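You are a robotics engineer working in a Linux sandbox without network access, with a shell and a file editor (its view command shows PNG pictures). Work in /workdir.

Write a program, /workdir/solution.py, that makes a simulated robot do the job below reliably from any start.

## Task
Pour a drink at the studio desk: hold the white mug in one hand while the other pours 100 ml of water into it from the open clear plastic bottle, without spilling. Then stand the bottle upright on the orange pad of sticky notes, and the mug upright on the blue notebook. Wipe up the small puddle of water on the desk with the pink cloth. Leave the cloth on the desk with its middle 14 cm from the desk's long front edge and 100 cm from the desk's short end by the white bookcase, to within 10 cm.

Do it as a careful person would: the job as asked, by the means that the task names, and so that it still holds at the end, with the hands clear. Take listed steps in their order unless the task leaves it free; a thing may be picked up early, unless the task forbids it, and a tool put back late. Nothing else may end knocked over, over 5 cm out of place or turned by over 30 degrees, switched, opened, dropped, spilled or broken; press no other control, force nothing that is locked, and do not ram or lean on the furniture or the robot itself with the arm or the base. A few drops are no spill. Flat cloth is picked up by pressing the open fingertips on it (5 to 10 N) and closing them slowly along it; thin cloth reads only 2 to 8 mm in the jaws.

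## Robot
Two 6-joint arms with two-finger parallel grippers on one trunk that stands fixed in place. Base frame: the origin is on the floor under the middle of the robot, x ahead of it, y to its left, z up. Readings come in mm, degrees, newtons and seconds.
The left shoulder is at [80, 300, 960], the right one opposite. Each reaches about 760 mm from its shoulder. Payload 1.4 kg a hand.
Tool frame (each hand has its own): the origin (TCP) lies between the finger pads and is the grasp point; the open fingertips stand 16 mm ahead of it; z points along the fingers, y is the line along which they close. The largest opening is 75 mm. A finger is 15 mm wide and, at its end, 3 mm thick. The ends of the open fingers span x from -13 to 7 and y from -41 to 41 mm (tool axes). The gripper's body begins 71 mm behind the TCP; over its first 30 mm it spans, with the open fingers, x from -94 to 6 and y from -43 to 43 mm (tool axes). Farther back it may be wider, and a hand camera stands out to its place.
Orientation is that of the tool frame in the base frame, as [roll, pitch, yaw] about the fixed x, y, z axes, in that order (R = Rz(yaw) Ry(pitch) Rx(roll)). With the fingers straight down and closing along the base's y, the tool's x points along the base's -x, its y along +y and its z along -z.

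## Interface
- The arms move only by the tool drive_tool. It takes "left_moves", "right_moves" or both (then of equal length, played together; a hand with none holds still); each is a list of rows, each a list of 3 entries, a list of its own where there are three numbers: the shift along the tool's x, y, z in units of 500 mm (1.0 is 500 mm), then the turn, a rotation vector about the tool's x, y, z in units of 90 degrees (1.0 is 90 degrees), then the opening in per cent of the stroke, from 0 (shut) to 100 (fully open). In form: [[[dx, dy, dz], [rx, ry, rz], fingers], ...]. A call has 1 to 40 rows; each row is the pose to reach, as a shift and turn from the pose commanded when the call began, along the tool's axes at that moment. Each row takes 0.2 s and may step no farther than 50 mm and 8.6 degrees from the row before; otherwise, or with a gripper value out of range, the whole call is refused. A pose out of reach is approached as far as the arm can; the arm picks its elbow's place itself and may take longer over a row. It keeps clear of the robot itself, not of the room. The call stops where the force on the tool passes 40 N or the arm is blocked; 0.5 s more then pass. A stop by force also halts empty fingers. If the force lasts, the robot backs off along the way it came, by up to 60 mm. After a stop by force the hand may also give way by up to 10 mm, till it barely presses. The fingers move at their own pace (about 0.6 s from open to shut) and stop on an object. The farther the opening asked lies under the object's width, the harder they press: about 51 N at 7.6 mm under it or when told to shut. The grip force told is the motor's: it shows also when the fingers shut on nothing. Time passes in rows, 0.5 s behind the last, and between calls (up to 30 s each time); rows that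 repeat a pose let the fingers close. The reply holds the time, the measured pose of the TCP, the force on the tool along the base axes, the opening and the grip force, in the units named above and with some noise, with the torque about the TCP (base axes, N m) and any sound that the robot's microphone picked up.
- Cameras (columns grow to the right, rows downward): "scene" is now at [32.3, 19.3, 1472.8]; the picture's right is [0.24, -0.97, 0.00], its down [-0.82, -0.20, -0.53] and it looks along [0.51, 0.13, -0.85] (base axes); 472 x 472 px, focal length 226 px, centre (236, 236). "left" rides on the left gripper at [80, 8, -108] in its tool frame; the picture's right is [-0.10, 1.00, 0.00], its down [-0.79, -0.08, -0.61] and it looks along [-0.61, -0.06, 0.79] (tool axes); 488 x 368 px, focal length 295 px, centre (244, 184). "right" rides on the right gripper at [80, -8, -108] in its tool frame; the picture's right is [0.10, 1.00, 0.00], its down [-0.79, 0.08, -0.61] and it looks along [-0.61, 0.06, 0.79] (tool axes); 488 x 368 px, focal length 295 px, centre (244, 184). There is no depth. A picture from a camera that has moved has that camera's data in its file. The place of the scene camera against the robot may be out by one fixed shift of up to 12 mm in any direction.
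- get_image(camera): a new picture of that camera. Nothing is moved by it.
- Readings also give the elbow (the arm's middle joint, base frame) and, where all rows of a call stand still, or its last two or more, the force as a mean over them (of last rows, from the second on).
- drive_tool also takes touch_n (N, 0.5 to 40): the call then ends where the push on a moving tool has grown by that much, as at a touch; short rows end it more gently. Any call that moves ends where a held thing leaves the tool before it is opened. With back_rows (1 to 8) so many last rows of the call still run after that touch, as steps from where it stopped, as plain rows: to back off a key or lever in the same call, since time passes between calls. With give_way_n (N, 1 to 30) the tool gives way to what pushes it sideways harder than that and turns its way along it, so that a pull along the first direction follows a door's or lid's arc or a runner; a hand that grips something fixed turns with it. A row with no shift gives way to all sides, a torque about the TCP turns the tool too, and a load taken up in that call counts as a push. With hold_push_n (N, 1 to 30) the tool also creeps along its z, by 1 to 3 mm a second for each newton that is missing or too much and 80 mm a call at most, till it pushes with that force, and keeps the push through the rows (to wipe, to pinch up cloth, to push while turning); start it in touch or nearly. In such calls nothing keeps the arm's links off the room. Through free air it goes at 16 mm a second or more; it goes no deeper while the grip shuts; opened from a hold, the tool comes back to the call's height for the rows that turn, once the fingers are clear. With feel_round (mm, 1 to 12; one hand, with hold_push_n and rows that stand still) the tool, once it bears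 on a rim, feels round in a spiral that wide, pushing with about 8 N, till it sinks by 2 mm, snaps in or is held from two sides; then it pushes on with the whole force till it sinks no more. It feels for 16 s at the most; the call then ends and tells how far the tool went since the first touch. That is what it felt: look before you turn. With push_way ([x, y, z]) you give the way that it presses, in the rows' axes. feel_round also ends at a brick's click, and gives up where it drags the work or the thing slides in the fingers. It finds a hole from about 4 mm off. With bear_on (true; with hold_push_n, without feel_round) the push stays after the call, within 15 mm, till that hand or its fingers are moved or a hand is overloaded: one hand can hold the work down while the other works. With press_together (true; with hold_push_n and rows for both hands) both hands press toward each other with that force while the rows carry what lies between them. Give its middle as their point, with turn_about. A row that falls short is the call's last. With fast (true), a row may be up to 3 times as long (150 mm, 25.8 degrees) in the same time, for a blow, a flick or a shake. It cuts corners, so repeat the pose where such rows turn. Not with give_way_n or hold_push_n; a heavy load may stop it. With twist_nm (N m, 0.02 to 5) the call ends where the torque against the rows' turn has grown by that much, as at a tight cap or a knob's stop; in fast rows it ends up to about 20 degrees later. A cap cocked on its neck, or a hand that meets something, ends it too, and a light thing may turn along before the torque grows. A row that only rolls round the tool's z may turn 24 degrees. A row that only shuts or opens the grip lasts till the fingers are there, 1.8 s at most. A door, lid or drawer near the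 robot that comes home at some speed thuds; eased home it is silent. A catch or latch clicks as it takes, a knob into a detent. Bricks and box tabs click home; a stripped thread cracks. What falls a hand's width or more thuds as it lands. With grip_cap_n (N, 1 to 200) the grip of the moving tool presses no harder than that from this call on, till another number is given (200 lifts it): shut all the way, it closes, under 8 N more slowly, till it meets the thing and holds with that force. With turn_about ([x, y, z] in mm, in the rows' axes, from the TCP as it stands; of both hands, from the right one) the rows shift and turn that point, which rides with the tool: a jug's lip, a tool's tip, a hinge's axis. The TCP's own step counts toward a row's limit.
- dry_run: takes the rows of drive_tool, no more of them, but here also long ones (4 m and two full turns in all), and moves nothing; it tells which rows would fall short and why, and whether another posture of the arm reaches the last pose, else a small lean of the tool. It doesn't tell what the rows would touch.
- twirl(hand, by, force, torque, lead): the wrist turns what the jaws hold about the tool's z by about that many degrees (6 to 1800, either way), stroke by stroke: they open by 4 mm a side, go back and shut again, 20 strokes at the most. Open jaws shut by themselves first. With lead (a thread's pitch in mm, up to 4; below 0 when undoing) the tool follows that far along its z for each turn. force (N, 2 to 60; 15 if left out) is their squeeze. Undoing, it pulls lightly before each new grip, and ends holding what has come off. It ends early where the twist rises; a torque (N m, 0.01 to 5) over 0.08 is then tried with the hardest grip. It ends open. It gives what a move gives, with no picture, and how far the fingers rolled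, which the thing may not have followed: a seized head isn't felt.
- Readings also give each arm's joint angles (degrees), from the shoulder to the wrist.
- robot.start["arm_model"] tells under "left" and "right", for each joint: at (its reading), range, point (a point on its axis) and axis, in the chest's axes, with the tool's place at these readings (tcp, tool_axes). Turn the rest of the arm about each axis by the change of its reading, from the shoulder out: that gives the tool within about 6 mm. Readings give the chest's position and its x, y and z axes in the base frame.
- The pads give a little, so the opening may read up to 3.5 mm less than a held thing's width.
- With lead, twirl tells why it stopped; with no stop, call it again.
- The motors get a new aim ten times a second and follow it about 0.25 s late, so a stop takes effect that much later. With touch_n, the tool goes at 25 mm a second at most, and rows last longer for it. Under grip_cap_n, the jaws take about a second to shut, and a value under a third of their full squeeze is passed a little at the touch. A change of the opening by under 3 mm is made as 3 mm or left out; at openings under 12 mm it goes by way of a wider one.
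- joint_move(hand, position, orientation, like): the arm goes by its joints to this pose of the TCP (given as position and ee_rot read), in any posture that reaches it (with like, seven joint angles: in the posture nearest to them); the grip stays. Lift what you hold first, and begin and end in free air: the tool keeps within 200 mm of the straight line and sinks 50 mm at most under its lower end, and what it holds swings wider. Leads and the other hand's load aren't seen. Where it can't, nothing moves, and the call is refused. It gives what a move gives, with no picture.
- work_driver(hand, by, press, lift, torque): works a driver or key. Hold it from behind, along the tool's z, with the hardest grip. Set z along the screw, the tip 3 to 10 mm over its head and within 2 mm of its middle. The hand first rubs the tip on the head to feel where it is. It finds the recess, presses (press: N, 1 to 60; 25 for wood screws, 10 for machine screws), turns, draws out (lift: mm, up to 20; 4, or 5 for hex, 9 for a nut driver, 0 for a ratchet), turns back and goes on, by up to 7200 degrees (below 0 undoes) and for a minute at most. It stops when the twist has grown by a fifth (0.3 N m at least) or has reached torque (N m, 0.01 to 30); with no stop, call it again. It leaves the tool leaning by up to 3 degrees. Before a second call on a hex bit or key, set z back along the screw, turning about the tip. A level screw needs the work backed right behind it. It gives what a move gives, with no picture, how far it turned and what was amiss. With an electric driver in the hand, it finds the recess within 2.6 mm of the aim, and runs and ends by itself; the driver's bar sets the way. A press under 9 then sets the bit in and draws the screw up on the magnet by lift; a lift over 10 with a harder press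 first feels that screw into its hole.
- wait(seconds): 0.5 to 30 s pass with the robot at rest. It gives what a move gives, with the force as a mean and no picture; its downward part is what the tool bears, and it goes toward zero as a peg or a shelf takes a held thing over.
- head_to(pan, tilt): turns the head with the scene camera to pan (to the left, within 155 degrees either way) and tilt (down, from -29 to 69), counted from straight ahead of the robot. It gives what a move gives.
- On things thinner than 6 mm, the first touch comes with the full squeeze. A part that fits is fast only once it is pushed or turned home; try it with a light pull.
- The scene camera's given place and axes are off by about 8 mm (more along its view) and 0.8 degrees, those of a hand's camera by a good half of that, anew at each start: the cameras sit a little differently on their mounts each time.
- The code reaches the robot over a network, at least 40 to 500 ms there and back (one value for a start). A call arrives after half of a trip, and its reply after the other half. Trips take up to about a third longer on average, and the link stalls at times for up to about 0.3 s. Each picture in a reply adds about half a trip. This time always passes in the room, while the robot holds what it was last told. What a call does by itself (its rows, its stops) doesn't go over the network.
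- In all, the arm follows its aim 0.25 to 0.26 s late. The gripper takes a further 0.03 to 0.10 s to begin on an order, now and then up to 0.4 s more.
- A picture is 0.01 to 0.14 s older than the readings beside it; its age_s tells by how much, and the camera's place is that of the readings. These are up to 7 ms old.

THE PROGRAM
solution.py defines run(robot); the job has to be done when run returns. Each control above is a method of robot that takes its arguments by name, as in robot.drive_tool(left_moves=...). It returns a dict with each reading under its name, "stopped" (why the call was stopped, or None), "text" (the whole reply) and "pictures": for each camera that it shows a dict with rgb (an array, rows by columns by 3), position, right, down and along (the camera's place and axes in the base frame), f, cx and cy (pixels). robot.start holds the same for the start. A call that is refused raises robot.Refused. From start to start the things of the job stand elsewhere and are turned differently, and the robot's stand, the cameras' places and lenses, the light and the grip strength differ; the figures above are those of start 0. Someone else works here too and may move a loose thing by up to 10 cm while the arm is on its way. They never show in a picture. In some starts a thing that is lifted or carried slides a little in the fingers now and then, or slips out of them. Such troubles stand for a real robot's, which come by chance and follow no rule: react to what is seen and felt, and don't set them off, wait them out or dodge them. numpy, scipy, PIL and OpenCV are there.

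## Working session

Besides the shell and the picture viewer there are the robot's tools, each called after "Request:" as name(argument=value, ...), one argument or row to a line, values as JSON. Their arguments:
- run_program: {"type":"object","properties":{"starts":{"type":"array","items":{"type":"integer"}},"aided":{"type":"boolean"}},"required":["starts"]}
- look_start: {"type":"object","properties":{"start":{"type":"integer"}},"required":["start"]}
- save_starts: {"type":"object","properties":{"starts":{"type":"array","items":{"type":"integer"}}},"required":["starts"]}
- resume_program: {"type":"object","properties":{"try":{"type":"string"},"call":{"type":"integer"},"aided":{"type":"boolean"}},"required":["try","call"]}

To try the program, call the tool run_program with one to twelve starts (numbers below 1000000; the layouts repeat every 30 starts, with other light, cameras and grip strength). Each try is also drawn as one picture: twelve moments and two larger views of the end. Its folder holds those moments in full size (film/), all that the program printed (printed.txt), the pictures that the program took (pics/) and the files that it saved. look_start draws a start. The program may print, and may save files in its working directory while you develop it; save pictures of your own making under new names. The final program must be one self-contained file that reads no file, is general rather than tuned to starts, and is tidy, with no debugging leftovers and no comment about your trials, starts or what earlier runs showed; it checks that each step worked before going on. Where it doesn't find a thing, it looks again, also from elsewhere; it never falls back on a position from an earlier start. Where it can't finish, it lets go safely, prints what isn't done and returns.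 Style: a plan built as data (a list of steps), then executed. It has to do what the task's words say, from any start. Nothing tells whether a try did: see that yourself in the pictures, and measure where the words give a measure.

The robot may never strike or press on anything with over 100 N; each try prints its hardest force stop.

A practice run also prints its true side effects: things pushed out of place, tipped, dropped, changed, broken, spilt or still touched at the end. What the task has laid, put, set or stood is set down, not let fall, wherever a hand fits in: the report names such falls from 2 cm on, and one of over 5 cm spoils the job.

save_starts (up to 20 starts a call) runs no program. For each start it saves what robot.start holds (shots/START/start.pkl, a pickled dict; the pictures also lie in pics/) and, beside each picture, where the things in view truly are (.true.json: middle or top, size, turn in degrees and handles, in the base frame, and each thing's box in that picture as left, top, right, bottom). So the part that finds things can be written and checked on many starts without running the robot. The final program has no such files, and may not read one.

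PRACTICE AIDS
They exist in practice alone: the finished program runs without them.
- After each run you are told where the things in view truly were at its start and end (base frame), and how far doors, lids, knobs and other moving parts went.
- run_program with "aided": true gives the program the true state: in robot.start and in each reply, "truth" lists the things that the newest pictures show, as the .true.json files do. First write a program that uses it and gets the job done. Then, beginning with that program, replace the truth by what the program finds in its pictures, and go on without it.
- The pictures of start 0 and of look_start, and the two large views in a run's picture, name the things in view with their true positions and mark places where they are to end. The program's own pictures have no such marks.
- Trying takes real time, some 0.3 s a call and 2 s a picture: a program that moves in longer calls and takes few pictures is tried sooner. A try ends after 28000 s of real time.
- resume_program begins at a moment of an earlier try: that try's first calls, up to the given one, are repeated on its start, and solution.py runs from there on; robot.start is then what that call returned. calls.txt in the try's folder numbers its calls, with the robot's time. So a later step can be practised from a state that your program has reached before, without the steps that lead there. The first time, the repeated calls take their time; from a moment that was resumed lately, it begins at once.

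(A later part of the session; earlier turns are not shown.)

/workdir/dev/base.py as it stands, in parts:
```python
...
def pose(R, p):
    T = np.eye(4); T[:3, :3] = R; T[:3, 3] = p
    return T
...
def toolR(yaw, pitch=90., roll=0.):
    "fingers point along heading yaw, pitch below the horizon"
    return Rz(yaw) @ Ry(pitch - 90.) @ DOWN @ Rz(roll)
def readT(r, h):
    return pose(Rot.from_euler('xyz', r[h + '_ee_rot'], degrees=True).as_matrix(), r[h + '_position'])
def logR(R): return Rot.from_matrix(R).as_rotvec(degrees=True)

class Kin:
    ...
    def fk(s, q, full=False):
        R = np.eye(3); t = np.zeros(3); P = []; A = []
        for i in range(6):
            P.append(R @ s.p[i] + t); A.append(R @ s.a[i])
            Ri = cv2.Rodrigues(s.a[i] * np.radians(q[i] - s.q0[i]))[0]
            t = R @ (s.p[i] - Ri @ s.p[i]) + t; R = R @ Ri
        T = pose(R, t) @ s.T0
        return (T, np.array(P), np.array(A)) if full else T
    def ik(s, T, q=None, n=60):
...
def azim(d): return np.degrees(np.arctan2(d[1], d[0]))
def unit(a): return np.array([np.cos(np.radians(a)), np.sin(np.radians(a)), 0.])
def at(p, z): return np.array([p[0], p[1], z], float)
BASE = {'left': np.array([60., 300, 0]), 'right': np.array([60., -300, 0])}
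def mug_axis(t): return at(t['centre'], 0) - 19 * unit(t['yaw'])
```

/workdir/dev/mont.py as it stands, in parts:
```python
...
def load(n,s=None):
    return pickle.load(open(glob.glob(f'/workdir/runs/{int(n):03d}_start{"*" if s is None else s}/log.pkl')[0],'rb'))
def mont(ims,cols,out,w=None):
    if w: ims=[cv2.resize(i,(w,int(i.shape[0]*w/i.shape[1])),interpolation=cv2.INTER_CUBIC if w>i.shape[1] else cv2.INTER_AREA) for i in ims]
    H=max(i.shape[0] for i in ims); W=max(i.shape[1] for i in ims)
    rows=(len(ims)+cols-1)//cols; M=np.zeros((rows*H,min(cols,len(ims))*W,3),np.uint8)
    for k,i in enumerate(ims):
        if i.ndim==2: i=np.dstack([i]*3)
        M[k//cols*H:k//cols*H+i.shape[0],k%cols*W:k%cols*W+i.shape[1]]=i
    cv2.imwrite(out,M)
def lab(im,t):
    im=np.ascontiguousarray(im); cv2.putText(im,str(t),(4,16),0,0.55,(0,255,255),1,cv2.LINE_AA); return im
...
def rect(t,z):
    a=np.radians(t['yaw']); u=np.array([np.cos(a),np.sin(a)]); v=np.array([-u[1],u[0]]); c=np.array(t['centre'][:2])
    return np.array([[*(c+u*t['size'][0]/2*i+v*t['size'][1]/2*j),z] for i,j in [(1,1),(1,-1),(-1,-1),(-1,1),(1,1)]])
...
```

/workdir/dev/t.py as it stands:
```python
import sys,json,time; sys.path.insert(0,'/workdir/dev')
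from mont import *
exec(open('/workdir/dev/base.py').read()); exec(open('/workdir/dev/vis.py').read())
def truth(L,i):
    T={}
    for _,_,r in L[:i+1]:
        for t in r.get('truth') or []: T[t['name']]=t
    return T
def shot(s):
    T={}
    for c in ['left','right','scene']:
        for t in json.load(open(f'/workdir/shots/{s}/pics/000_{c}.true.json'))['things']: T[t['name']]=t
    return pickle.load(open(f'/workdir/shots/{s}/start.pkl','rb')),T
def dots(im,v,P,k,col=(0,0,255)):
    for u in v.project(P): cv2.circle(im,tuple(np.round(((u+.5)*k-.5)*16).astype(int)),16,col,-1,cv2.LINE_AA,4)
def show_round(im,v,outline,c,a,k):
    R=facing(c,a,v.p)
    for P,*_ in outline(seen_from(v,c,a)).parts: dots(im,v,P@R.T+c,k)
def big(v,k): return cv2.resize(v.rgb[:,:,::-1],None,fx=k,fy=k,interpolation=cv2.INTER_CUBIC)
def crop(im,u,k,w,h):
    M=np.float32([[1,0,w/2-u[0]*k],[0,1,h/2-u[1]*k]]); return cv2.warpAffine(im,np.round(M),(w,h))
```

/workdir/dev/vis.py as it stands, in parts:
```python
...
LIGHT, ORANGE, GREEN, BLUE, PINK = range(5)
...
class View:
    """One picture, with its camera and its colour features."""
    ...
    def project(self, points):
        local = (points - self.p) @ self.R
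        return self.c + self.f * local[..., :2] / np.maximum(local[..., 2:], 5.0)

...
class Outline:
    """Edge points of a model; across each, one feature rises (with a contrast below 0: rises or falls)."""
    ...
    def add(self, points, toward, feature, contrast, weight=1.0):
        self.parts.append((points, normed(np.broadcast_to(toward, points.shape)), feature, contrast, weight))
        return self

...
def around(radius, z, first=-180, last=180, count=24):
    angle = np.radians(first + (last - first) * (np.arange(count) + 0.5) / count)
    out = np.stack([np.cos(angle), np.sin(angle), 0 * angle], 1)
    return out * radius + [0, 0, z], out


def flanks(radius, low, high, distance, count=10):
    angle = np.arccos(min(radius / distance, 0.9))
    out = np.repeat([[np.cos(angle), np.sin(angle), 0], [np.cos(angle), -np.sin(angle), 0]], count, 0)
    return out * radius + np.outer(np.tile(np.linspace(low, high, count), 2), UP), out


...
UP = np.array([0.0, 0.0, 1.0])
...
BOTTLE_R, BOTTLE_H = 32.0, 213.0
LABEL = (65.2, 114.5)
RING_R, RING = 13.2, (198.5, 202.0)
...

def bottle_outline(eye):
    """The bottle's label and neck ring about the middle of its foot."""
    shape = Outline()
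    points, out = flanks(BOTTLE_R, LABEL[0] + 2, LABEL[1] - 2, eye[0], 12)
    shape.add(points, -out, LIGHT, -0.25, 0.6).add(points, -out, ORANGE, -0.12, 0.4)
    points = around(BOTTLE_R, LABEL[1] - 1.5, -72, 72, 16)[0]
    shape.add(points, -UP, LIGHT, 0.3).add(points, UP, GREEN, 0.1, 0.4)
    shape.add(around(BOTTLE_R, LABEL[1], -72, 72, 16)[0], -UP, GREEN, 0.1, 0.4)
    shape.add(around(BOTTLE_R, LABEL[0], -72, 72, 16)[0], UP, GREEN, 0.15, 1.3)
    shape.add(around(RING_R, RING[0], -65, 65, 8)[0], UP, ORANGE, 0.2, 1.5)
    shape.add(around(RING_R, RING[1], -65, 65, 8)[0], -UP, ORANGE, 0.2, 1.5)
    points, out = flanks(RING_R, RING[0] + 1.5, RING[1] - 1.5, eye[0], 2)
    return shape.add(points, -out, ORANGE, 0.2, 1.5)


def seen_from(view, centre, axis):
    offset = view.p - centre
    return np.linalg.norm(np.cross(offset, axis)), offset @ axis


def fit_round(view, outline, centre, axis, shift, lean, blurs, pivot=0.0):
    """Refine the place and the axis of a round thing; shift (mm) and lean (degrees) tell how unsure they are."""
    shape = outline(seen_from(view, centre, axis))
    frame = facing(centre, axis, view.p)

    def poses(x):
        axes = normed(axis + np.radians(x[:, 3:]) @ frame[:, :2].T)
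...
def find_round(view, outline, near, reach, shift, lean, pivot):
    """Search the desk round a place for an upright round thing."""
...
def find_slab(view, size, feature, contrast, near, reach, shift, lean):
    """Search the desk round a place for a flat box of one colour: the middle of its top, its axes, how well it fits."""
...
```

View /workdir/start0/pics/000_scene.png

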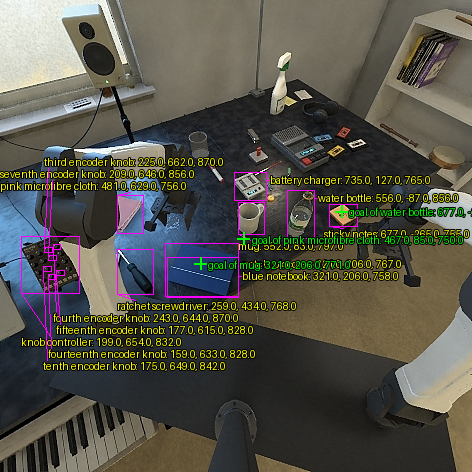

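```bash
cd /workdir; cat dev/e2.py; cat dev/e3.py; cat dev/cal4.py; python3 - <<'E'
import pickle
s=pickle.load(open('shots/0/start.pkl','rb'))
print(s.keys()); print(s['arm_model']['left'])
import json
for t in json.load(open('shots/0/pics/000_scene.true.json'))['things']: print(t['name'],t.get('centre'),t.get('size'),t.get('yaw'))
E
```

```text
def run(robot):
    b = Bot(robot); b.verbose = False
    try:
        b.jmove(left=pose(toolR(25), BASE['left'] + 300 * unit(25) + [0, 0, 1000]), right=pose(toolR(-35), BASE['right'] + 300 * unit(-35) + [0, 0, 1000]))
        b.call('head_to', pan=0, tilt=45); b.pic('scene', 'survey')
        leaf = at(b.truth('desk side leaf')['top'], 0)
        D = lambda u, v: leaf + u * unit(-45) + v * unit(45)
        pud = D(-640, 165); cl = D(-775, 395)
        a = azim(pud - BASE['left'])
        for roll, back, z in [(0, 30, 980), (70, 30, 980), (-70, 30, 980)]:
            p = pud - back * unit(a + roll)
            b.jmove(left=pose(toolR(a + roll), at(p, z)), tag='pud'); b.pic('left', 'pud')
        a = azim(cl - BASE['left'])
        b.jmove(left=pose(toolR(a, 75), at(cl - 130 * unit(a), 950)), tag='cloth'); b.pic('left', 'cloth')
        m = mug_axis(b.truth('mug')); a = azim(m - BASE['left']); rad = np.linalg.norm(m - BASE['left'])
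        b.jmove(left=pose(toolR(a, 80), at(m - max(90, rad - 420) * unit(a), 990)), tag='mug'); b.pic('left', 'mug')
        b.call('head_to', pan=35, tilt=52); b.pic('scene', 'clothscene')
        tilt = np.clip((rad - 440) / 3.7, 0, 40)
        for roll in (90, -90):
            R = rotv(np.cross(unit(a), [0, 0, 1]) * tilt) @ toolR(a + roll)
            b.jmove(left=pose(R, at(m - 37 * unit(a), 835) - 60 * R[:, 2]), tag='pregrasp'); b.pic('left', 'pre')
            b.jmove(left=pose(toolR(a, 80), at(m - max(90, rad - 420) * unit(a), 990)), tag='mug')
        b.jmove(left=pose(toolR(0), [380, 300, 1000]))
        b.call('head_to', pan=0, tilt=45)
        bot = at(b.truth('water bottle')['centre'], 0); yaw = azim(bot - BASE['right']); d = unit(yaw)
        for back, z, pitch in [(170, 1010, 60), (130, 900, 25), (70, 865, 12)]:
            b.jmove(right=pose(toolR(yaw, pitch), at(bot - d * back, z)), tag='bot'); b.pic('right', 'bot')
        b.pic('scene', 'pre')
    finally:
        b.save()
def run(robot):
    b = Bot(robot); b.verbose = False
    rng = np.random.default_rng(1)
    try:
        b.jmove(left=pose(toolR(25), BASE['left'] + 300 * unit(25) + [0, 0, 1030]), right=pose(toolR(-35), BASE['right'] + 300 * unit(-35) + [0, 0, 1030]))
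        for h in ('left', 'right'):
            n = 0; park = b.T(h); k = b.kin[h]
            while n < 24:
                m = at(mug_axis(b.truth('mug')), 800); bot = at(b.truth('water bottle')['centre'], 0)
                a = azim(m - BASE[h]) + rng.uniform(-30, 30)
                p = at(BASE[h] + rng.uniform(220, 560) * unit(a), rng.uniform(985, 1060))
                R = toolR(a + rng.uniform(-25, 25), rng.uniform(30, 100), rng.uniform(-100, 100))
                q, e = k.ik(pose(R, p))
                if e > 1 or (q - k.lim[:, 0]).min() < 4 or (k.lim[:, 1] - q).min() < 4: continue
                cam = p + R @ [80, 0, -108]; d = R.T @ (m - cam)
                z = d @ [-.61, 0, .79]; y = d @ [-.79, 0, -.61] / z; x = d[1] / z
                if z < 0 or z > 380 or abs(x) > .5 or not -.4 < y < -.15: continue
                if np.linalg.norm((p - bot)[:2]) < 170 or cam[2] < 950: continue
                b.jmove(tag='cal', **{h: pose(R, p)}); b.call('wait', seconds=0.5); b.pic(h, 'cal'); n += 1
            b.jmove(**{h: park})
    finally:
        b.save()
exec(open('/workdir/dev/t.py').read())
from scipy.optimize import least_squares
O=pickle.load(open('/workdir/v/cal.pkl','rb'))
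FS={(5,'left'):(-.6,4.3,8),(7,'left'):(-4,3.6,7.5),(20,'left'):(9,-3.8,-3.3),(5,'right'):(1.4,4.4,-6.3),(7,'right'):(4.9,.6,.4),(20,'right'):(6.9,-.5,-4.9)}
for (s,h),D in O.items():
    D=[d for d in D if d['sc']>0.7]; k=Kin(D[0]['start'],h)
    for d in D:
        Ti=np.linalg.inv(d['T']); d['ct']=Ti[:3,:3]@d['c']+Ti[:3,3]-FS[s,h]; d['at']=Ti[:3,:3]@d['a']; d['F0']=np.linalg.inv(k.fk(d['q']))@d['T']
    def res(x):
        o=[]
        for d in D:
            T=k.fk(d['q']+x[:6])@d['F0']; T[:3,3]+=x[6:9]
            o.append(np.r_[T[:3,:3]@d['ct']+T[:3,3]-d['m'],3*np.degrees((T[:3,:3]@d['at'])[:2])])
        return np.r_[np.ravel(o),x[:6]/3,x[6:9]/15]
    x=least_squares(res,np.zeros(9),loss='soft_l1',f_scale=2).x
    print(s,h,np.sqrt((res(x)[:-9].reshape(-1,5)**2).mean(0))/[1,1,1,3,3],'dq',x[:6],'shift',x[6:9],'home err',k.fk(k.q0+x[:6])[:3,3]+x[6:9]-k.T0[:3,3])
dict_keys(['stopped', 'text', 'clock', 'left_position', 'left_ee_rot', 'left_ft_force', 'left_wrist_torque', 'left_width', 'left_grip_force', 'left_joint angles', 'left_elbow', 'right_position', 'right_ee_rot', 'right_ft_force', 'right_wrist_torque', 'right_width', 'right_grip_force', 'right_joint angles', 'right_elbow', 'chest position', 'chest axes', 'head pan, tilt', 'pictures', 'arm_model'])
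{'at': [-0.11, 26.56, 0.0, 92.8, 61.37, 90.34, -0.23], 'range': [[-148.0, 173.0], [-88.0, 118.0], [0.0, 0.0], [2.0, 175.0], [-88.0, 88.0], [2.0, 178.0], [-118.0, 118.0]], 'point': [[60.0, 300.0, -40.9], [80.0, 300.0, 0.0], [80.0, 300.0, 0.0], [198.0, 300.2, 236.1], [441.0, 300.7, 168.3], [479.5, 300.8, 93.8], [439.6, 300.9, 59.0]], 'axis': [[0.0, 0.0, -1.0], [-0.0019, 1.0, 0.0], [0.0, 0.0, 0.0], [-0.0019, 1.0, 0.0], [-0.0019, 1.0, 0.0], [0.9999, 0.0019, -0.0129], [0.0129, -0.0058, 0.9999]], 'slides': [False, False, False, False, False, False, False], 'tcp': [393.9, 301.8, -71.4], 'tool_axes': [[-0.9999, 0.0022, 0.0129], [0.0022, 1.0, 0.0058], [-0.0129, 0.0058, -0.9999]]}
mug [552.0, 83.0, 797.0] [116.0, 78.0, 95.0] -36.0
water bottle [556.0, -87.0, 856.0] [64.0, 64.0, 213.0] -129.0
sticky notes [677.0, -265.0, 755.0] [76.0, 76.0, 10.0] -46.0
blue notebook [321.0, 206.0, 758.0] [148.0, 210.0, 16.0] 178.0
pink microfibre cloth [481.0, 629.0, 756.0] None None
desk side leaf None [1120.0, 250.0] -45.0
notebook cover [321.0, 206.0, 767.0] None None
ratchet screwdriver [259.0, 434.0, 768.0] [210.0, 36.0, 36.0] -123.0
fourth encoder knob [243.0, 644.0, 870.0] None None
fifteenth encoder knob [177.0, 615.0, 828.0] None None
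seventh encoder knob [209.0, 646.0, 856.0] None None
third encoder knob [225.0, 662.0, 870.0] None None
battery charger [735.0, 127.0, 765.0] [90.0, 115.0, 30.0] -45.0
knob controller [199.0, 654.0, 832.0] [104.0, 156.0, 22.0] -46.0
fourteenth encoder knob [159.0, 633.0, 828.0] None None
tenth encoder knob [175.0, 649.0, 842.0] None None
```

```bash
cd /workdir; cat > /tmp/a.py <<'E'
exec(open('/workdir/dev/t.py').read())
L=load(4,1); print(L[1][2]['left_joint angles'],L[1][2]['left_position'],L[1][2]['left_ee_rot'])
k=Kin(L[0][2],'left')
e=[]
for n,kw,r in L:
    if 'left_position' in r:
        D=np.linalg.inv(k.fk(np.array(r['left_joint angles'])[[0,1,3,4,5,6]]))@readT(r,'left'); e.append(np.r_[D[:3,3],logR(D[:3,:3])])
print(np.abs(e).max(0).round(2).tolist())
ims=[]
for s in range(30):
    st,T=shot(s); k=Kin(st,'left')
    m=mug_axis(T['mug']); b=at(T['water bottle']['centre'],0); a=azim(m-BASE['left'])
    best=None
    for pitch in range(0,70,5):
        ok=[]
        for g in range(30,200,10):
            G=a+g
            if abs((G-T['mug']['yaw']+180)%360-180)<45: continue
            q,er=k.ik(pose(toolR(G-90,90-pitch),at(m+37*unit(G),838)))
            if er<1 and q[3]<84 and q[2]>10: ok.append(g)
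        if ok: best=(pitch,ok); break
    d=m-b; y=azim(b-BASE['right'])
    print(s,'rad %.0f a %.0f h-a %.0f'%(np.linalg.norm(m-BASE['left']),a,(T['mug']['yaw']-a)%360),best,'bottle D %.0f dir-a %.0f'%(np.linalg.norm(d),(azim(-d)-a)%360),'mug rel approach',int(d@unit(y)),int(d@unit(y+90)),'brad %.0f'%np.linalg.norm(b-BASE['right']))
    if s in (0,1,2,3,5,7,9,12,15,18,24,27):
        v=View(st['pictures']['scene']); ims.append(lab(crop(big(v,4),v.project(at(b,830)),4,300,300),s))
mont(ims,4,'v/m.png')
E
python3 /tmp/a.py
```

```text
[-24.8, 16.7, 0.0, 81.6, 82.5, 90.0, -0.2] [331.6, 425.7, 997.6] [180.0, -0.8, -155.4]
[0.49, 0.42, 0.54, 0.1, 0.11, 0.1]
0 rad 519 a -23 h-a 347 (0, [150, 160, 170, 180, 190]) bottle D 182 dir-a 299 mug rel approach 53 174 brad 540
1 rad 507 a -26 h-a 50 (0, [140, 150, 160, 170, 180, 190]) bottle D 191 dir-a 358 mug rel approach -115 151 brad 686
2 rad 518 a -33 h-a 216 (0, [150, 160, 170]) bottle D 144 dir-a 15 mug rel approach -104 98 brad 637
3 rad 509 a -21 h-a 192 (0, [140]) bottle D 217 dir-a 315 mug rel approach -11 216 brad 610
4 rad 456 a -35 h-a 355 (0, [50, 60, 70, 80, 90, 100, 110, 120, 130, 140, 150, 160, 170, 180, 190]) bottle D 216 dir-a 28 mug rel approach -176 124 brad 662
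5 rad 480 a -43 h-a 262 (0, [100, 110, 120, 130, 140, 150, 160, 170, 180, 190]) bottle D 204 dir-a 11 mug rel approach -132 155 brad 545
6 rad 530 a -22 h-a 272 (0, [160, 170, 180, 190]) bottle D 251 dir-a 338 mug rel approach -116 222 brad 711
7 rad 574 a -27 h-a 339 (20, [110, 120, 130, 140, 150]) bottle D 141 dir-a 326 mug rel approach -20 139 brad 615
8 rad 460 a -31 h-a 88 (0, [30, 40, 140, 150, 160, 170, 180, 190]) bottle D 129 dir-a 333 mug rel approach -8 128 brad 529
9 rad 490 a -32 h-a 207 (0, [120, 130, 140, 150, 160]) bottle D 129 dir-a 318 mug rel approach 20 127 brad 505
10 rad 498 a -39 h-a 322 (0, [130, 140, 150, 160, 170, 180, 190]) bottle D 161 dir-a 4 mug rel approach -92 131 brad 560
11 rad 396 a -34 h-a 81 (0, [30, 130, 140, 150, 160, 170, 180, 190]) bottle D 162 dir-a 25 mug rel approach -114 114 brad 601
12 rad 537 a -32 h-a 336 (0, [160, 170, 180, 190]) bottle D 165 dir-a 342 mug rel approach -60 153 brad 596
13 rad 552 a -33 h-a 232 (0, [180]) bottle D 128 dir-a 315 mug rel approach 16 127 brad 519
14 rad 450 a -38 h-a 277 (0, [30, 40, 50, 60, 70, 80, 90, 100, 110, 120, 130, 140, 150, 160, 170, 180, 190]) bottle D 262 dir-a 343 mug rel approach -102 241 brad 521
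15 rad 419 a -25 h-a 8 (0, [60, 70, 80, 90, 100, 110, 120, 130, 140, 150, 160, 170, 180, 190]) bottle D 210 dir-a 360 mug rel approach -118 172 brad 663
16 rad 535 a -25 h-a 310 (0, [160, 170, 180, 190]) bottle D 221 dir-a 309 mug rel approach 10 220 brad 561
17 rad 473 a -31 h-a 215 (0, [90, 100, 110, 120, 130, 140, 150, 160, 170]) bottle D 147 dir-a 11 mug rel approach -95 111 brad 623
18 rad 562 a -38 h-a 203 (15, [130, 140, 150]) bottle D 137 dir-a 3 mug rel approach -82 108 brad 579
19 rad 496 a -45 h-a 14 (0, [120, 130, 140, 150, 160, 170, 180, 190]) bottle D 272 dir-a 27 mug rel approach -228 147 brad 636
20 rad 522 a -35 h-a 142 (0, [190]) bottle D 285 dir-a 17 mug rel approach -234 162 brad 733
21 rad 543 a -13 h-a 317 (0, [170, 180, 190]) bottle D 253 dir-a 318 mug rel approach -59 246 brad 732
22 rad 504 a -24 h-a 138 (0, [190]) bottle D 238 dir-a 351 mug rel approach -136 194 brad 711
23 rad 506 a -39 h-a 109 (0, [160, 170, 180, 190]) bottle D 232 dir-a 344 mug rel approach -98 209 brad 536
24 rad 527 a -22 h-a 82 (0, [150, 160, 170, 180, 190]) bottle D 154 dir-a 293 mug rel approach 67 137 brad 551
25 rad 530 a -24 h-a 167 (10, [110, 120]) bottle D 218 dir-a 309 mug rel approach 12 217 brad 562
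26 rad 384 a -37 h-a 90 (0, [30, 40, 140, 150, 160, 170, 180, 190]) bottle D 234 dir-a 40 mug rel approach -197 125 brad 657
27 rad 528 a -28 h-a 208 (0, [160]) bottle D 161 dir-a 328 mug rel approach -23 159 brad 584
28 rad 490 a -33 h-a 44 (0, [120, 130, 140, 150, 160, 170, 180, 190]) bottle D 220 dir-a 331 mug rel approach -48 214 brad 532
29 rad 496 a -28 h-a 31 (0, [120, 130, 140, 150, 160, 170, 180, 190]) bottle D 186 dir-a 324 mug rel approach -17 184 brad 559
```

View /workdir/v/m.png

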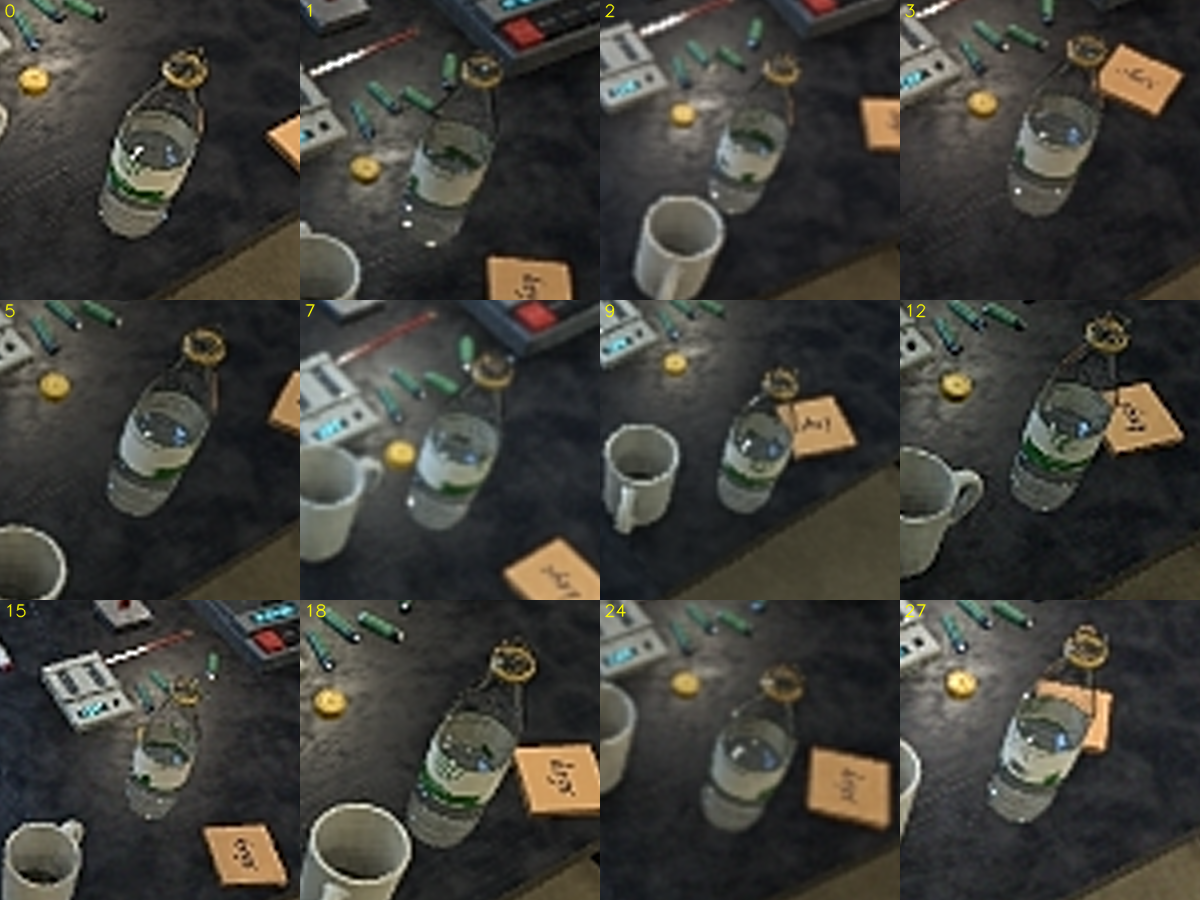

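```bash
cd /workdir; python3 - <<'E'
s=open('dev/vis.py').read()
old=s[s.index('def bottle_outline(eye):'):s.index('def seen_from')]
new='''def bottle_outline(eye):
    """The bottle's label and neck ring about the middle of its foot."""
    shape = Outline()
    points, out = flanks(BOTTLE_R, LABEL[0] + 2, LABEL[1] - 2, eye[0], 12)
    label_top = around(BOTTLE_R, LABEL[1] - 1.5, -72, 72, 16)[0]
    label_foot = around(BOTTLE_R, LABEL[0], -72, 72, 16)[0]
    if np.hypot(*eye) > 600:
        shape.add(points, -out, LIGHT, 0.4).add(label_top, -UP, LIGHT, 0.25, 0.7).add(label_foot, UP, GREEN, 0.1, 0.5)
        points, out = flanks(BOTTLE_R, 12, LABEL[0] - 5, eye[0], 8)
        shape.add(points, -out, LIGHT, 0.25, 0.6)
        points, out = around(BOTTLE_R - 2, 3, -70, 70, 12)
        shape.add(points, UP - out, LIGHT, 0.25, 0.6)
        points, out = around(BOTTLE_R, LABEL[1], 110, 250, 12)
        shape.add(points, -out, LIGHT, 0.25, 0.6)
        points, out = around(RING_R + 3, np.mean(RING), count=16)
        return shape.add(points, -out, ORANGE, 0.25, 1.6)
    shape.add(points, -out, LIGHT, -0.25, 0.6).add(points, -out, ORANGE, -0.12, 0.4)
    shape.add(label_top, -UP, LIGHT, 0.3).add(label_top, UP, GREEN, 0.1, 0.4)
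    shape.add(label_top + 1.5 * UP, -UP, GREEN, 0.1, 0.4).add(label_foot, UP, GREEN, 0.15, 1.3)
    shape.add(around(RING_R, RING[0], -65, 65, 8)[0], UP, ORANGE, 0.2, 1.5)
    shape.add(around(RING_R, RING[1], -65, 65, 8)[0], -UP, ORANGE, 0.2, 1.5)
    points, out = flanks(RING_R, RING[0] + 1.5, RING[1] - 1.5, eye[0], 2)
    return shape.add(points, -out, ORANGE, 0.2, 1.5)


'''
open('dev/vis.py','w').write(s.replace(old,new))
E
cat > dev/ts.py <<'E'
exec(open('/workdir/dev/t.py').read())
R=[];ims=[]
for s in range(40):
    st,T=shot(s); v=View(st['pictures']['scene']); C=np.array([580.,-30,0])
    m,_,sm=find_round(v,mug_outline,at(C,845),420,(5,5,2),1,-47)
    b,_,sb=find_round(v,bottle_outline,at(C,750),420,(5,5,2),1,130)
    p,Rp,sp=find_slab(v,(76,76,10),ORANGE,0.5,at(C,760),450,(5,5,1),.5)
    n,Rn,sn=find_slab(v,(148,210,17),BLUE,0.2,at([400,150],767),350,(5,5,1),.5)
    e=np.array([(m-mug_axis(T['mug']))[:2],(b-T['water bottle']['centre'])[:2],(p-T['sticky notes']['centre'])[:2],(n-T['blue notebook']['centre'])[:2]])
    c=np.median(e,0); R.append(np.r_[s,c,(e-c).ravel(),100*sm,100*sb,100*sp,100*sn])
    if s in (0,1,2,3,9,12,18,24,27,7,5,13):
        im=big(v,6); P=np.array([[38,38,0],[38,-38,0],[-38,-38,0],[-38,38,0],[0,0,0.]]); dots(im,v,P@Rp.T+p,6)
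        dots(im,v,rect(T['sticky notes'],760)+at(c,0),6,(0,255,0)); ims.append(lab(crop(im,v.project(p),6,250,250),s))
R=np.array(R); np.set_printoptions(precision=0); print(R[np.abs(R[:,3:11]).max(1)>7]); np.set_printoptions(precision=1); print(np.median(R,0)); print(R.min(0)); print(R.max(0))
mont(ims,4,'v/m.png')
E
time python3 dev/ts.py
```

```text
[[  1. -18.  -0.  -1.  -1. -10.   1. 377.  41.   1.  -5.  85.  59.  47.  71.]
 [  2.   6.   4.  -3.  -1. -13.   1. 203. 113.   3.  -6.  82.  55.  47.  70.]
 [  3.  10.   2.   2.  -0.  -2.   0.  -2. -11.   4.   4.  85.  57.  44.  60.]
 [  5.  12.  -5.   0.   1.  -0.   1.  -0. -10.   8.  -1.  96.  77.  49.  68.]
 [  6.   6.  -1.  -3.  -1.  -2.   3. 440. -10.   2.   1.  85.  77.  50.  64.]
 [  7.  -7.  -5.  -2.  -1.  -7.   1. 410.  33.   2.  -6.  69.  68.  49.  64.]
 [  8.   3.   4.  -1.   2.  -8.   2. 327. -23.   1.  -2.  82.  64.  47.  67.]
 [  9.  -2.  -3.  -0.  -1.  -4.   1. 343.  52.   0.  -5.  82.  68.  51.  71.]
 [ 10.  -9.  -4.  -1.  -2.   1.   2. 257.   9.  -3.  -6.  96.  71.  46.  73.]
 [ 12.  22. -10.  -1.   1.   1.   4.   5.  -7.  -2.  -1.  88.  70.  49.  65.]
 [ 13.  -8.   8.   2.   2.  -2.   5. 262. -66.  -2.  -2.  68.  65.  49.  70.]
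 [ 14.  -2.  -6.  -2.   2.  -3.   1. 269. -19.   2.  -1.  86.  79.  48.  61.]
 [ 15.  -2. -13.  -3.   1. -12.   1. 410.  -1.   3.  -1.  84.  58.  49.  69.]
 [ 16. -12.   6.  -3.  -2.   1.   2.  -0.   3.   0.  -8.  94.  82.  53.  73.]
 [ 17.  -8.  -8.  -3.  -2.  -3.  -4. 304.  69.   3.   2.  92.  54.  48.  66.]
 [ 18. -12. -11.  -3.   0.  -1.  -1. 328.  79.   1.  -0. 102.  78.  46.  65.]
 [ 19.   4.  -0.  -0.  -3.   0.   3. 394.  64.  -2.  -3.  88.  78.  47.  64.]
 [ 21.   6. -12.  -3.  -5.  -5.   5. 378.  73.   3.  -6.  90.  68.  49.  64.]
 [ 22.  22.  15.  -2.   1.   2.  -1. 232. 109.  -3.  -3.  68.  56.  49.  64.]
 [ 23.   1.  13.  -1.   0.   1.  -0. 200.  83.  -1.  -3.  85.  75.  49.  71.]
 [ 26.  -8.  -8.   4.   4.  -7.  -1.  -4.  -7.   9.   1.  97.  43.  47.  66.]
 [ 27.  -2.  13.  -0.  -0.  -2.   0. 309. -16.   0.   1.  84.  60.  44.  61.]
 [ 29.  -6.  13.  -1.  -1.  -6.   1. 261.   6.   1.  -2.  88.  65.  46.  67.]
 [ 30.  -1. -17.   2.   0.  -2.  -0. 314. 142.  -3.  -1.  71.  75.  47.  71.]
 [ 32. -16.   3.   1.   3.  -1.  -1.  -6.  -4.   8.   1.  92.  52.  52.  75.]
 [ 35.  -7.  14.  -1.  -1.  -5.   1. 251. 124.   1.  -3.  79.  68.  47.  66.]
 [ 36.  13.  12.  -1.   0.  -3.   3. 432.  -0.   1.  -3.  76.  75.  53.  64.]
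 [ 37. -14.   3.  -4.  -2.  -7.   2.   8.  10.   4.  -8.  72.  67.  47.  66.]
 [ 38.   3.  11.   2.   2.  -3.   1. 353. -14.  -2.  -1.  73.  54.  47.  63.]
 [ 39. -15.  -1.   2.  -1.  -2.   5.  -3.   1.   8.  -6.  83.  63.  50.  71.]]
[ 19.5  -2.3  -0.3  -0.9  -0.   -2.    1.1 217.7   0.4   1.2  -2.5  85.3  65.8  48.2  67. ]
[  0.  -20.6 -21.4  -3.8  -4.5 -13.   -4.1  -5.5 -65.6  -6.8  -8.   67.5  43.   43.4  59.8]
[ 39.   22.   19.3   3.9   4.4   6.    6.1 439.9 141.6   8.8   3.9 102.   85.2  61.3  75.5]
real	1m23.344s
user	1m24.580s
sys	0m1.857s
```

View /workdir/v/m.png

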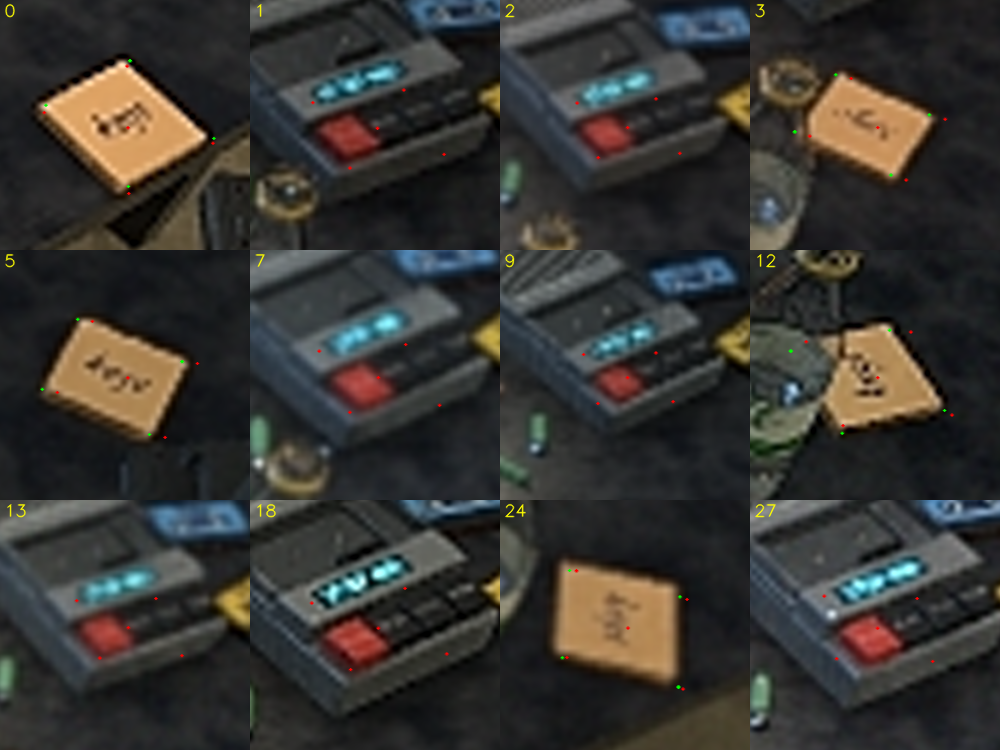

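```bash
cd /workdir; cat > /tmp/a.py <<'E'
exec(open('/workdir/dev/t.py').read())
np.set_printoptions(precision=2)
S={}
def stat(name,v,P,rad=4):
    u=v.project(np.array(P,float)); x,y=np.round(u).astype(int)
    if not(rad<x<v.rgb.shape[1]-rad and rad<y<v.rgb.shape[0]-rad): return
    pa=v.rgb[y-rad:y+rad+1,x-rad:x+rad+1].reshape(-1,3).astype(float); l=pa.sum(1); pa=pa[l>=np.median(l)]
    r,g,b=np.log(np.median(pa,0)+12); S.setdefault(name,[]).append([r-g,g-b,np.exp(r)-12,np.exp(b)-12])
for s in range(40):
    st,T=shot(s); v=View(st['pictures']['scene'])
    leaf=at(T['desk side leaf']['top'],750); D=lambda u,w: leaf+u*unit(-45)+w*unit(45)
    m,_,sm=find_round(v,mug_outline,at(mug_axis(T['mug']),845),40,(5,5,2),1,-47); v.p=v.p-at(m-mug_axis(T['mug']),0)
    stat('pad',v,T['sticky notes']['centre']); stat('note',v,T['blue notebook']['centre'],8); stat('cloth',v,T['pink microfibre cloth']['centre'],5)
    stat('desk',v,D(-500,200),6); stat('floor',v,D(-100,-260),6); stat('lid',v,D(-200,120),1); stat('mug',v,at(m,800)-[39,0,0],2)
for run,ss in ((4,(1,5,7,11,20,23)),):
  for s in ss:
    L=load(run,s); T=truth(L,len(L))
    for i,(n,kw,r) in enumerate(L):
        for c,p in (r.get('pictures') or {}).items():
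            if n.endswith(':cloth'): stat('cloth L',View(p),T['pink microfibre cloth']['centre'],15)
            if n.endswith('clothscene'): stat('cloth S',View(p),T['pink microfibre cloth']['centre'],5)
for k,a in S.items(): print(k,len(a),np.quantile(a,[0,.1,.5,.9,1],axis=0).T.round(2).tolist())
E
python3 /tmp/a.py; python3 dev/mont.py 4.5 scene,left 3 460 "[3,5,7,9,11,15]"
```

```text
6Traceback (most recent call last):
  File "/tmp/a.py", line 13, in <module>
    stat('pad',v,T['sticky notes']['centre']); stat('note',v,T['blue notebook']['centre'],8); stat('cloth',v,T['pink microfibre cloth']['centre'],5)
                                                                                                             ~^^^^^^^^^^^^^^^^^^^^^^^^^
KeyError: 'pink microfibre cloth'
```

View /workdir/v/m.png

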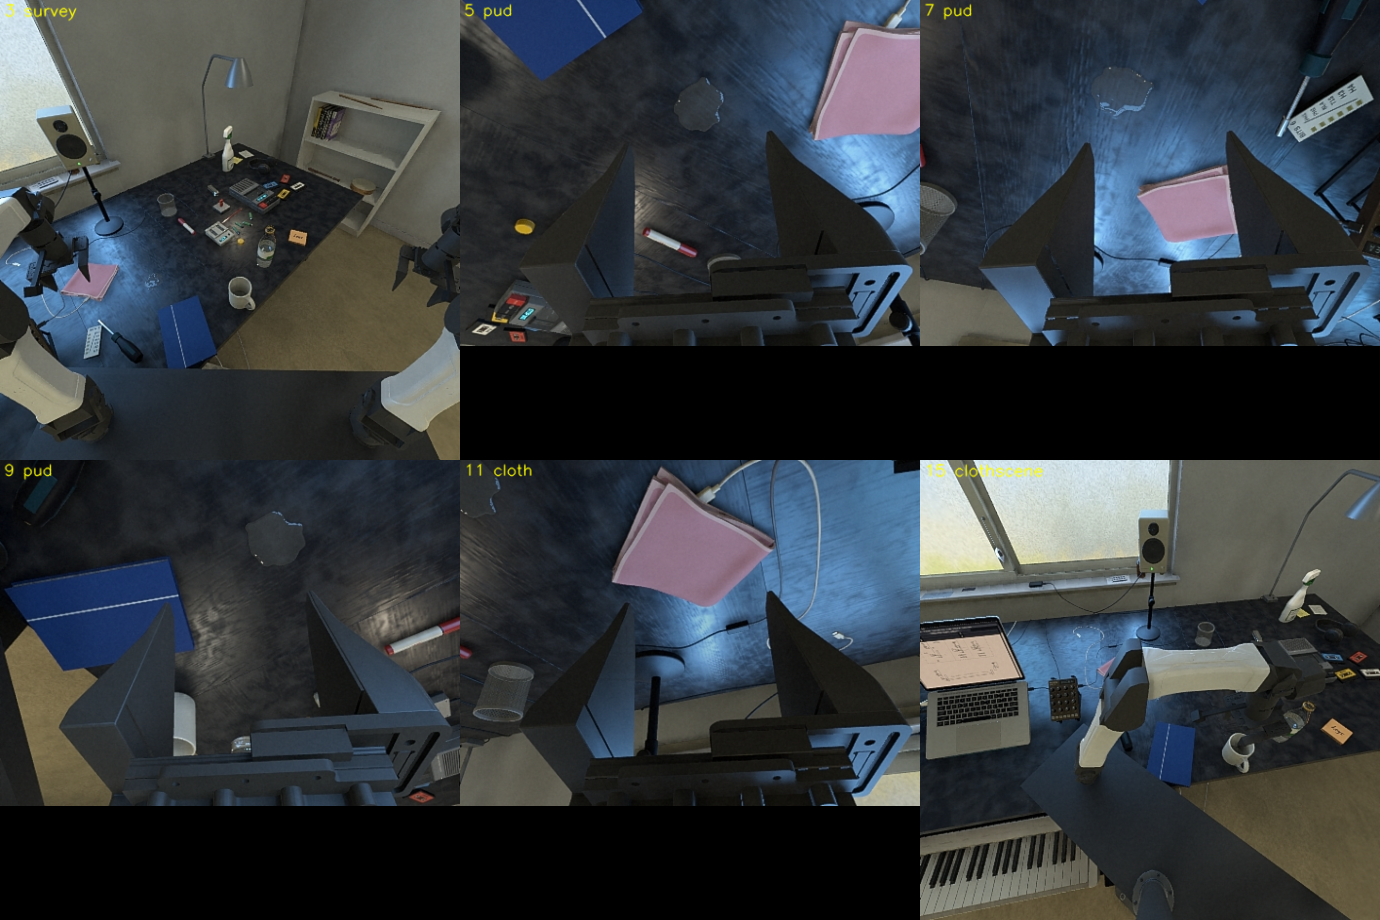

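```bash
cd /workdir; sed -i "s/stat('cloth',v,T\['pink microfibre cloth'\]\['centre'\],5)$/stat('cloth',v,D(-775,395),5) if 'pink microfibre cloth' in T else 0/" /tmp/a.py; sed -i "s/T\['pink microfibre cloth'\]\['centre'\],15/T['pink microfibre cloth']['centre'],15/" /tmp/a.py; python3 /tmp/a.py 2>&1 | tail -20
```

```text
pad 40 [[-0.02, 0.2, 0.24, 0.27, 0.28], [0.1, 0.3, 0.35, 0.38, 0.41], [119.0, 168.0, 193.0, 216.2, 226.0], [76.0, 90.8, 102.0, 113.2, 122.0]]
note 40 [[-0.58, -0.57, -0.54, -0.52, -0.51], [-0.61, -0.59, -0.55, -0.53, -0.52], [18.0, 22.0, 27.5, 34.1, 38.0], [80.0, 93.8, 106.5, 126.4, 135.0]]
cloth 37 [[-0.03, 0.0, 0.06, 0.2, 0.23], [-0.2, -0.19, 0.02, 0.13, 0.15], [29.0, 37.0, 45.0, 181.4, 195.0], [22.0, 30.6, 43.0, 180.2, 195.0]]
desk 40 [[-0.3, -0.27, -0.23, -0.17, -0.13], [-0.29, -0.27, -0.24, -0.21, -0.15], [24.0, 30.0, 36.5, 42.55, 48.0], [52.0, 55.0, 63.5, 77.0, 92.0]]
floor 40 [[-0.09, 0.04, 0.09, 0.12, 0.14], [0.0, 0.19, 0.26, 0.3, 0.33], [46.0, 66.2, 86.0, 100.2, 106.0], [39.0, 50.0, 57.0, 68.1, 72.0]]
lid 40 [[-0.04, 0.05, 0.13, 0.17, 0.22], [0.09, 0.13, 0.48, 0.58, 0.71], [86.0, 125.8, 187.5, 227.4, 254.0], [42.0, 73.8, 98.0, 117.0, 137.0]]
mug 40 [[-0.04, -0.03, 0.0, 0.05, 0.12], [0.03, 0.06, 0.12, 0.19, 0.3], [67.0, 81.0, 104.75, 139.7, 181.0], [40.0, 72.0, 94.0, 128.1, 167.0]]
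cloth L 6 [[0.2, 0.2, 0.2, 0.23, 0.23], [-0.19, -0.18, -0.16, -0.14, -0.13], [145.0, 164.5, 190.0, 210.0, 218.0], [139.0, 155.0, 179.5, 203.0, 212.0]]
cloth S 6 [[-0.2, -0.11, 0.08, 0.18, 0.19], [-0.2, -0.19, -0.17, 0.01, 0.14], [29.0, 40.5, 104.5, 189.0, 193.0], [35.0, 38.5, 120.5, 195.0, 198.0]]
```

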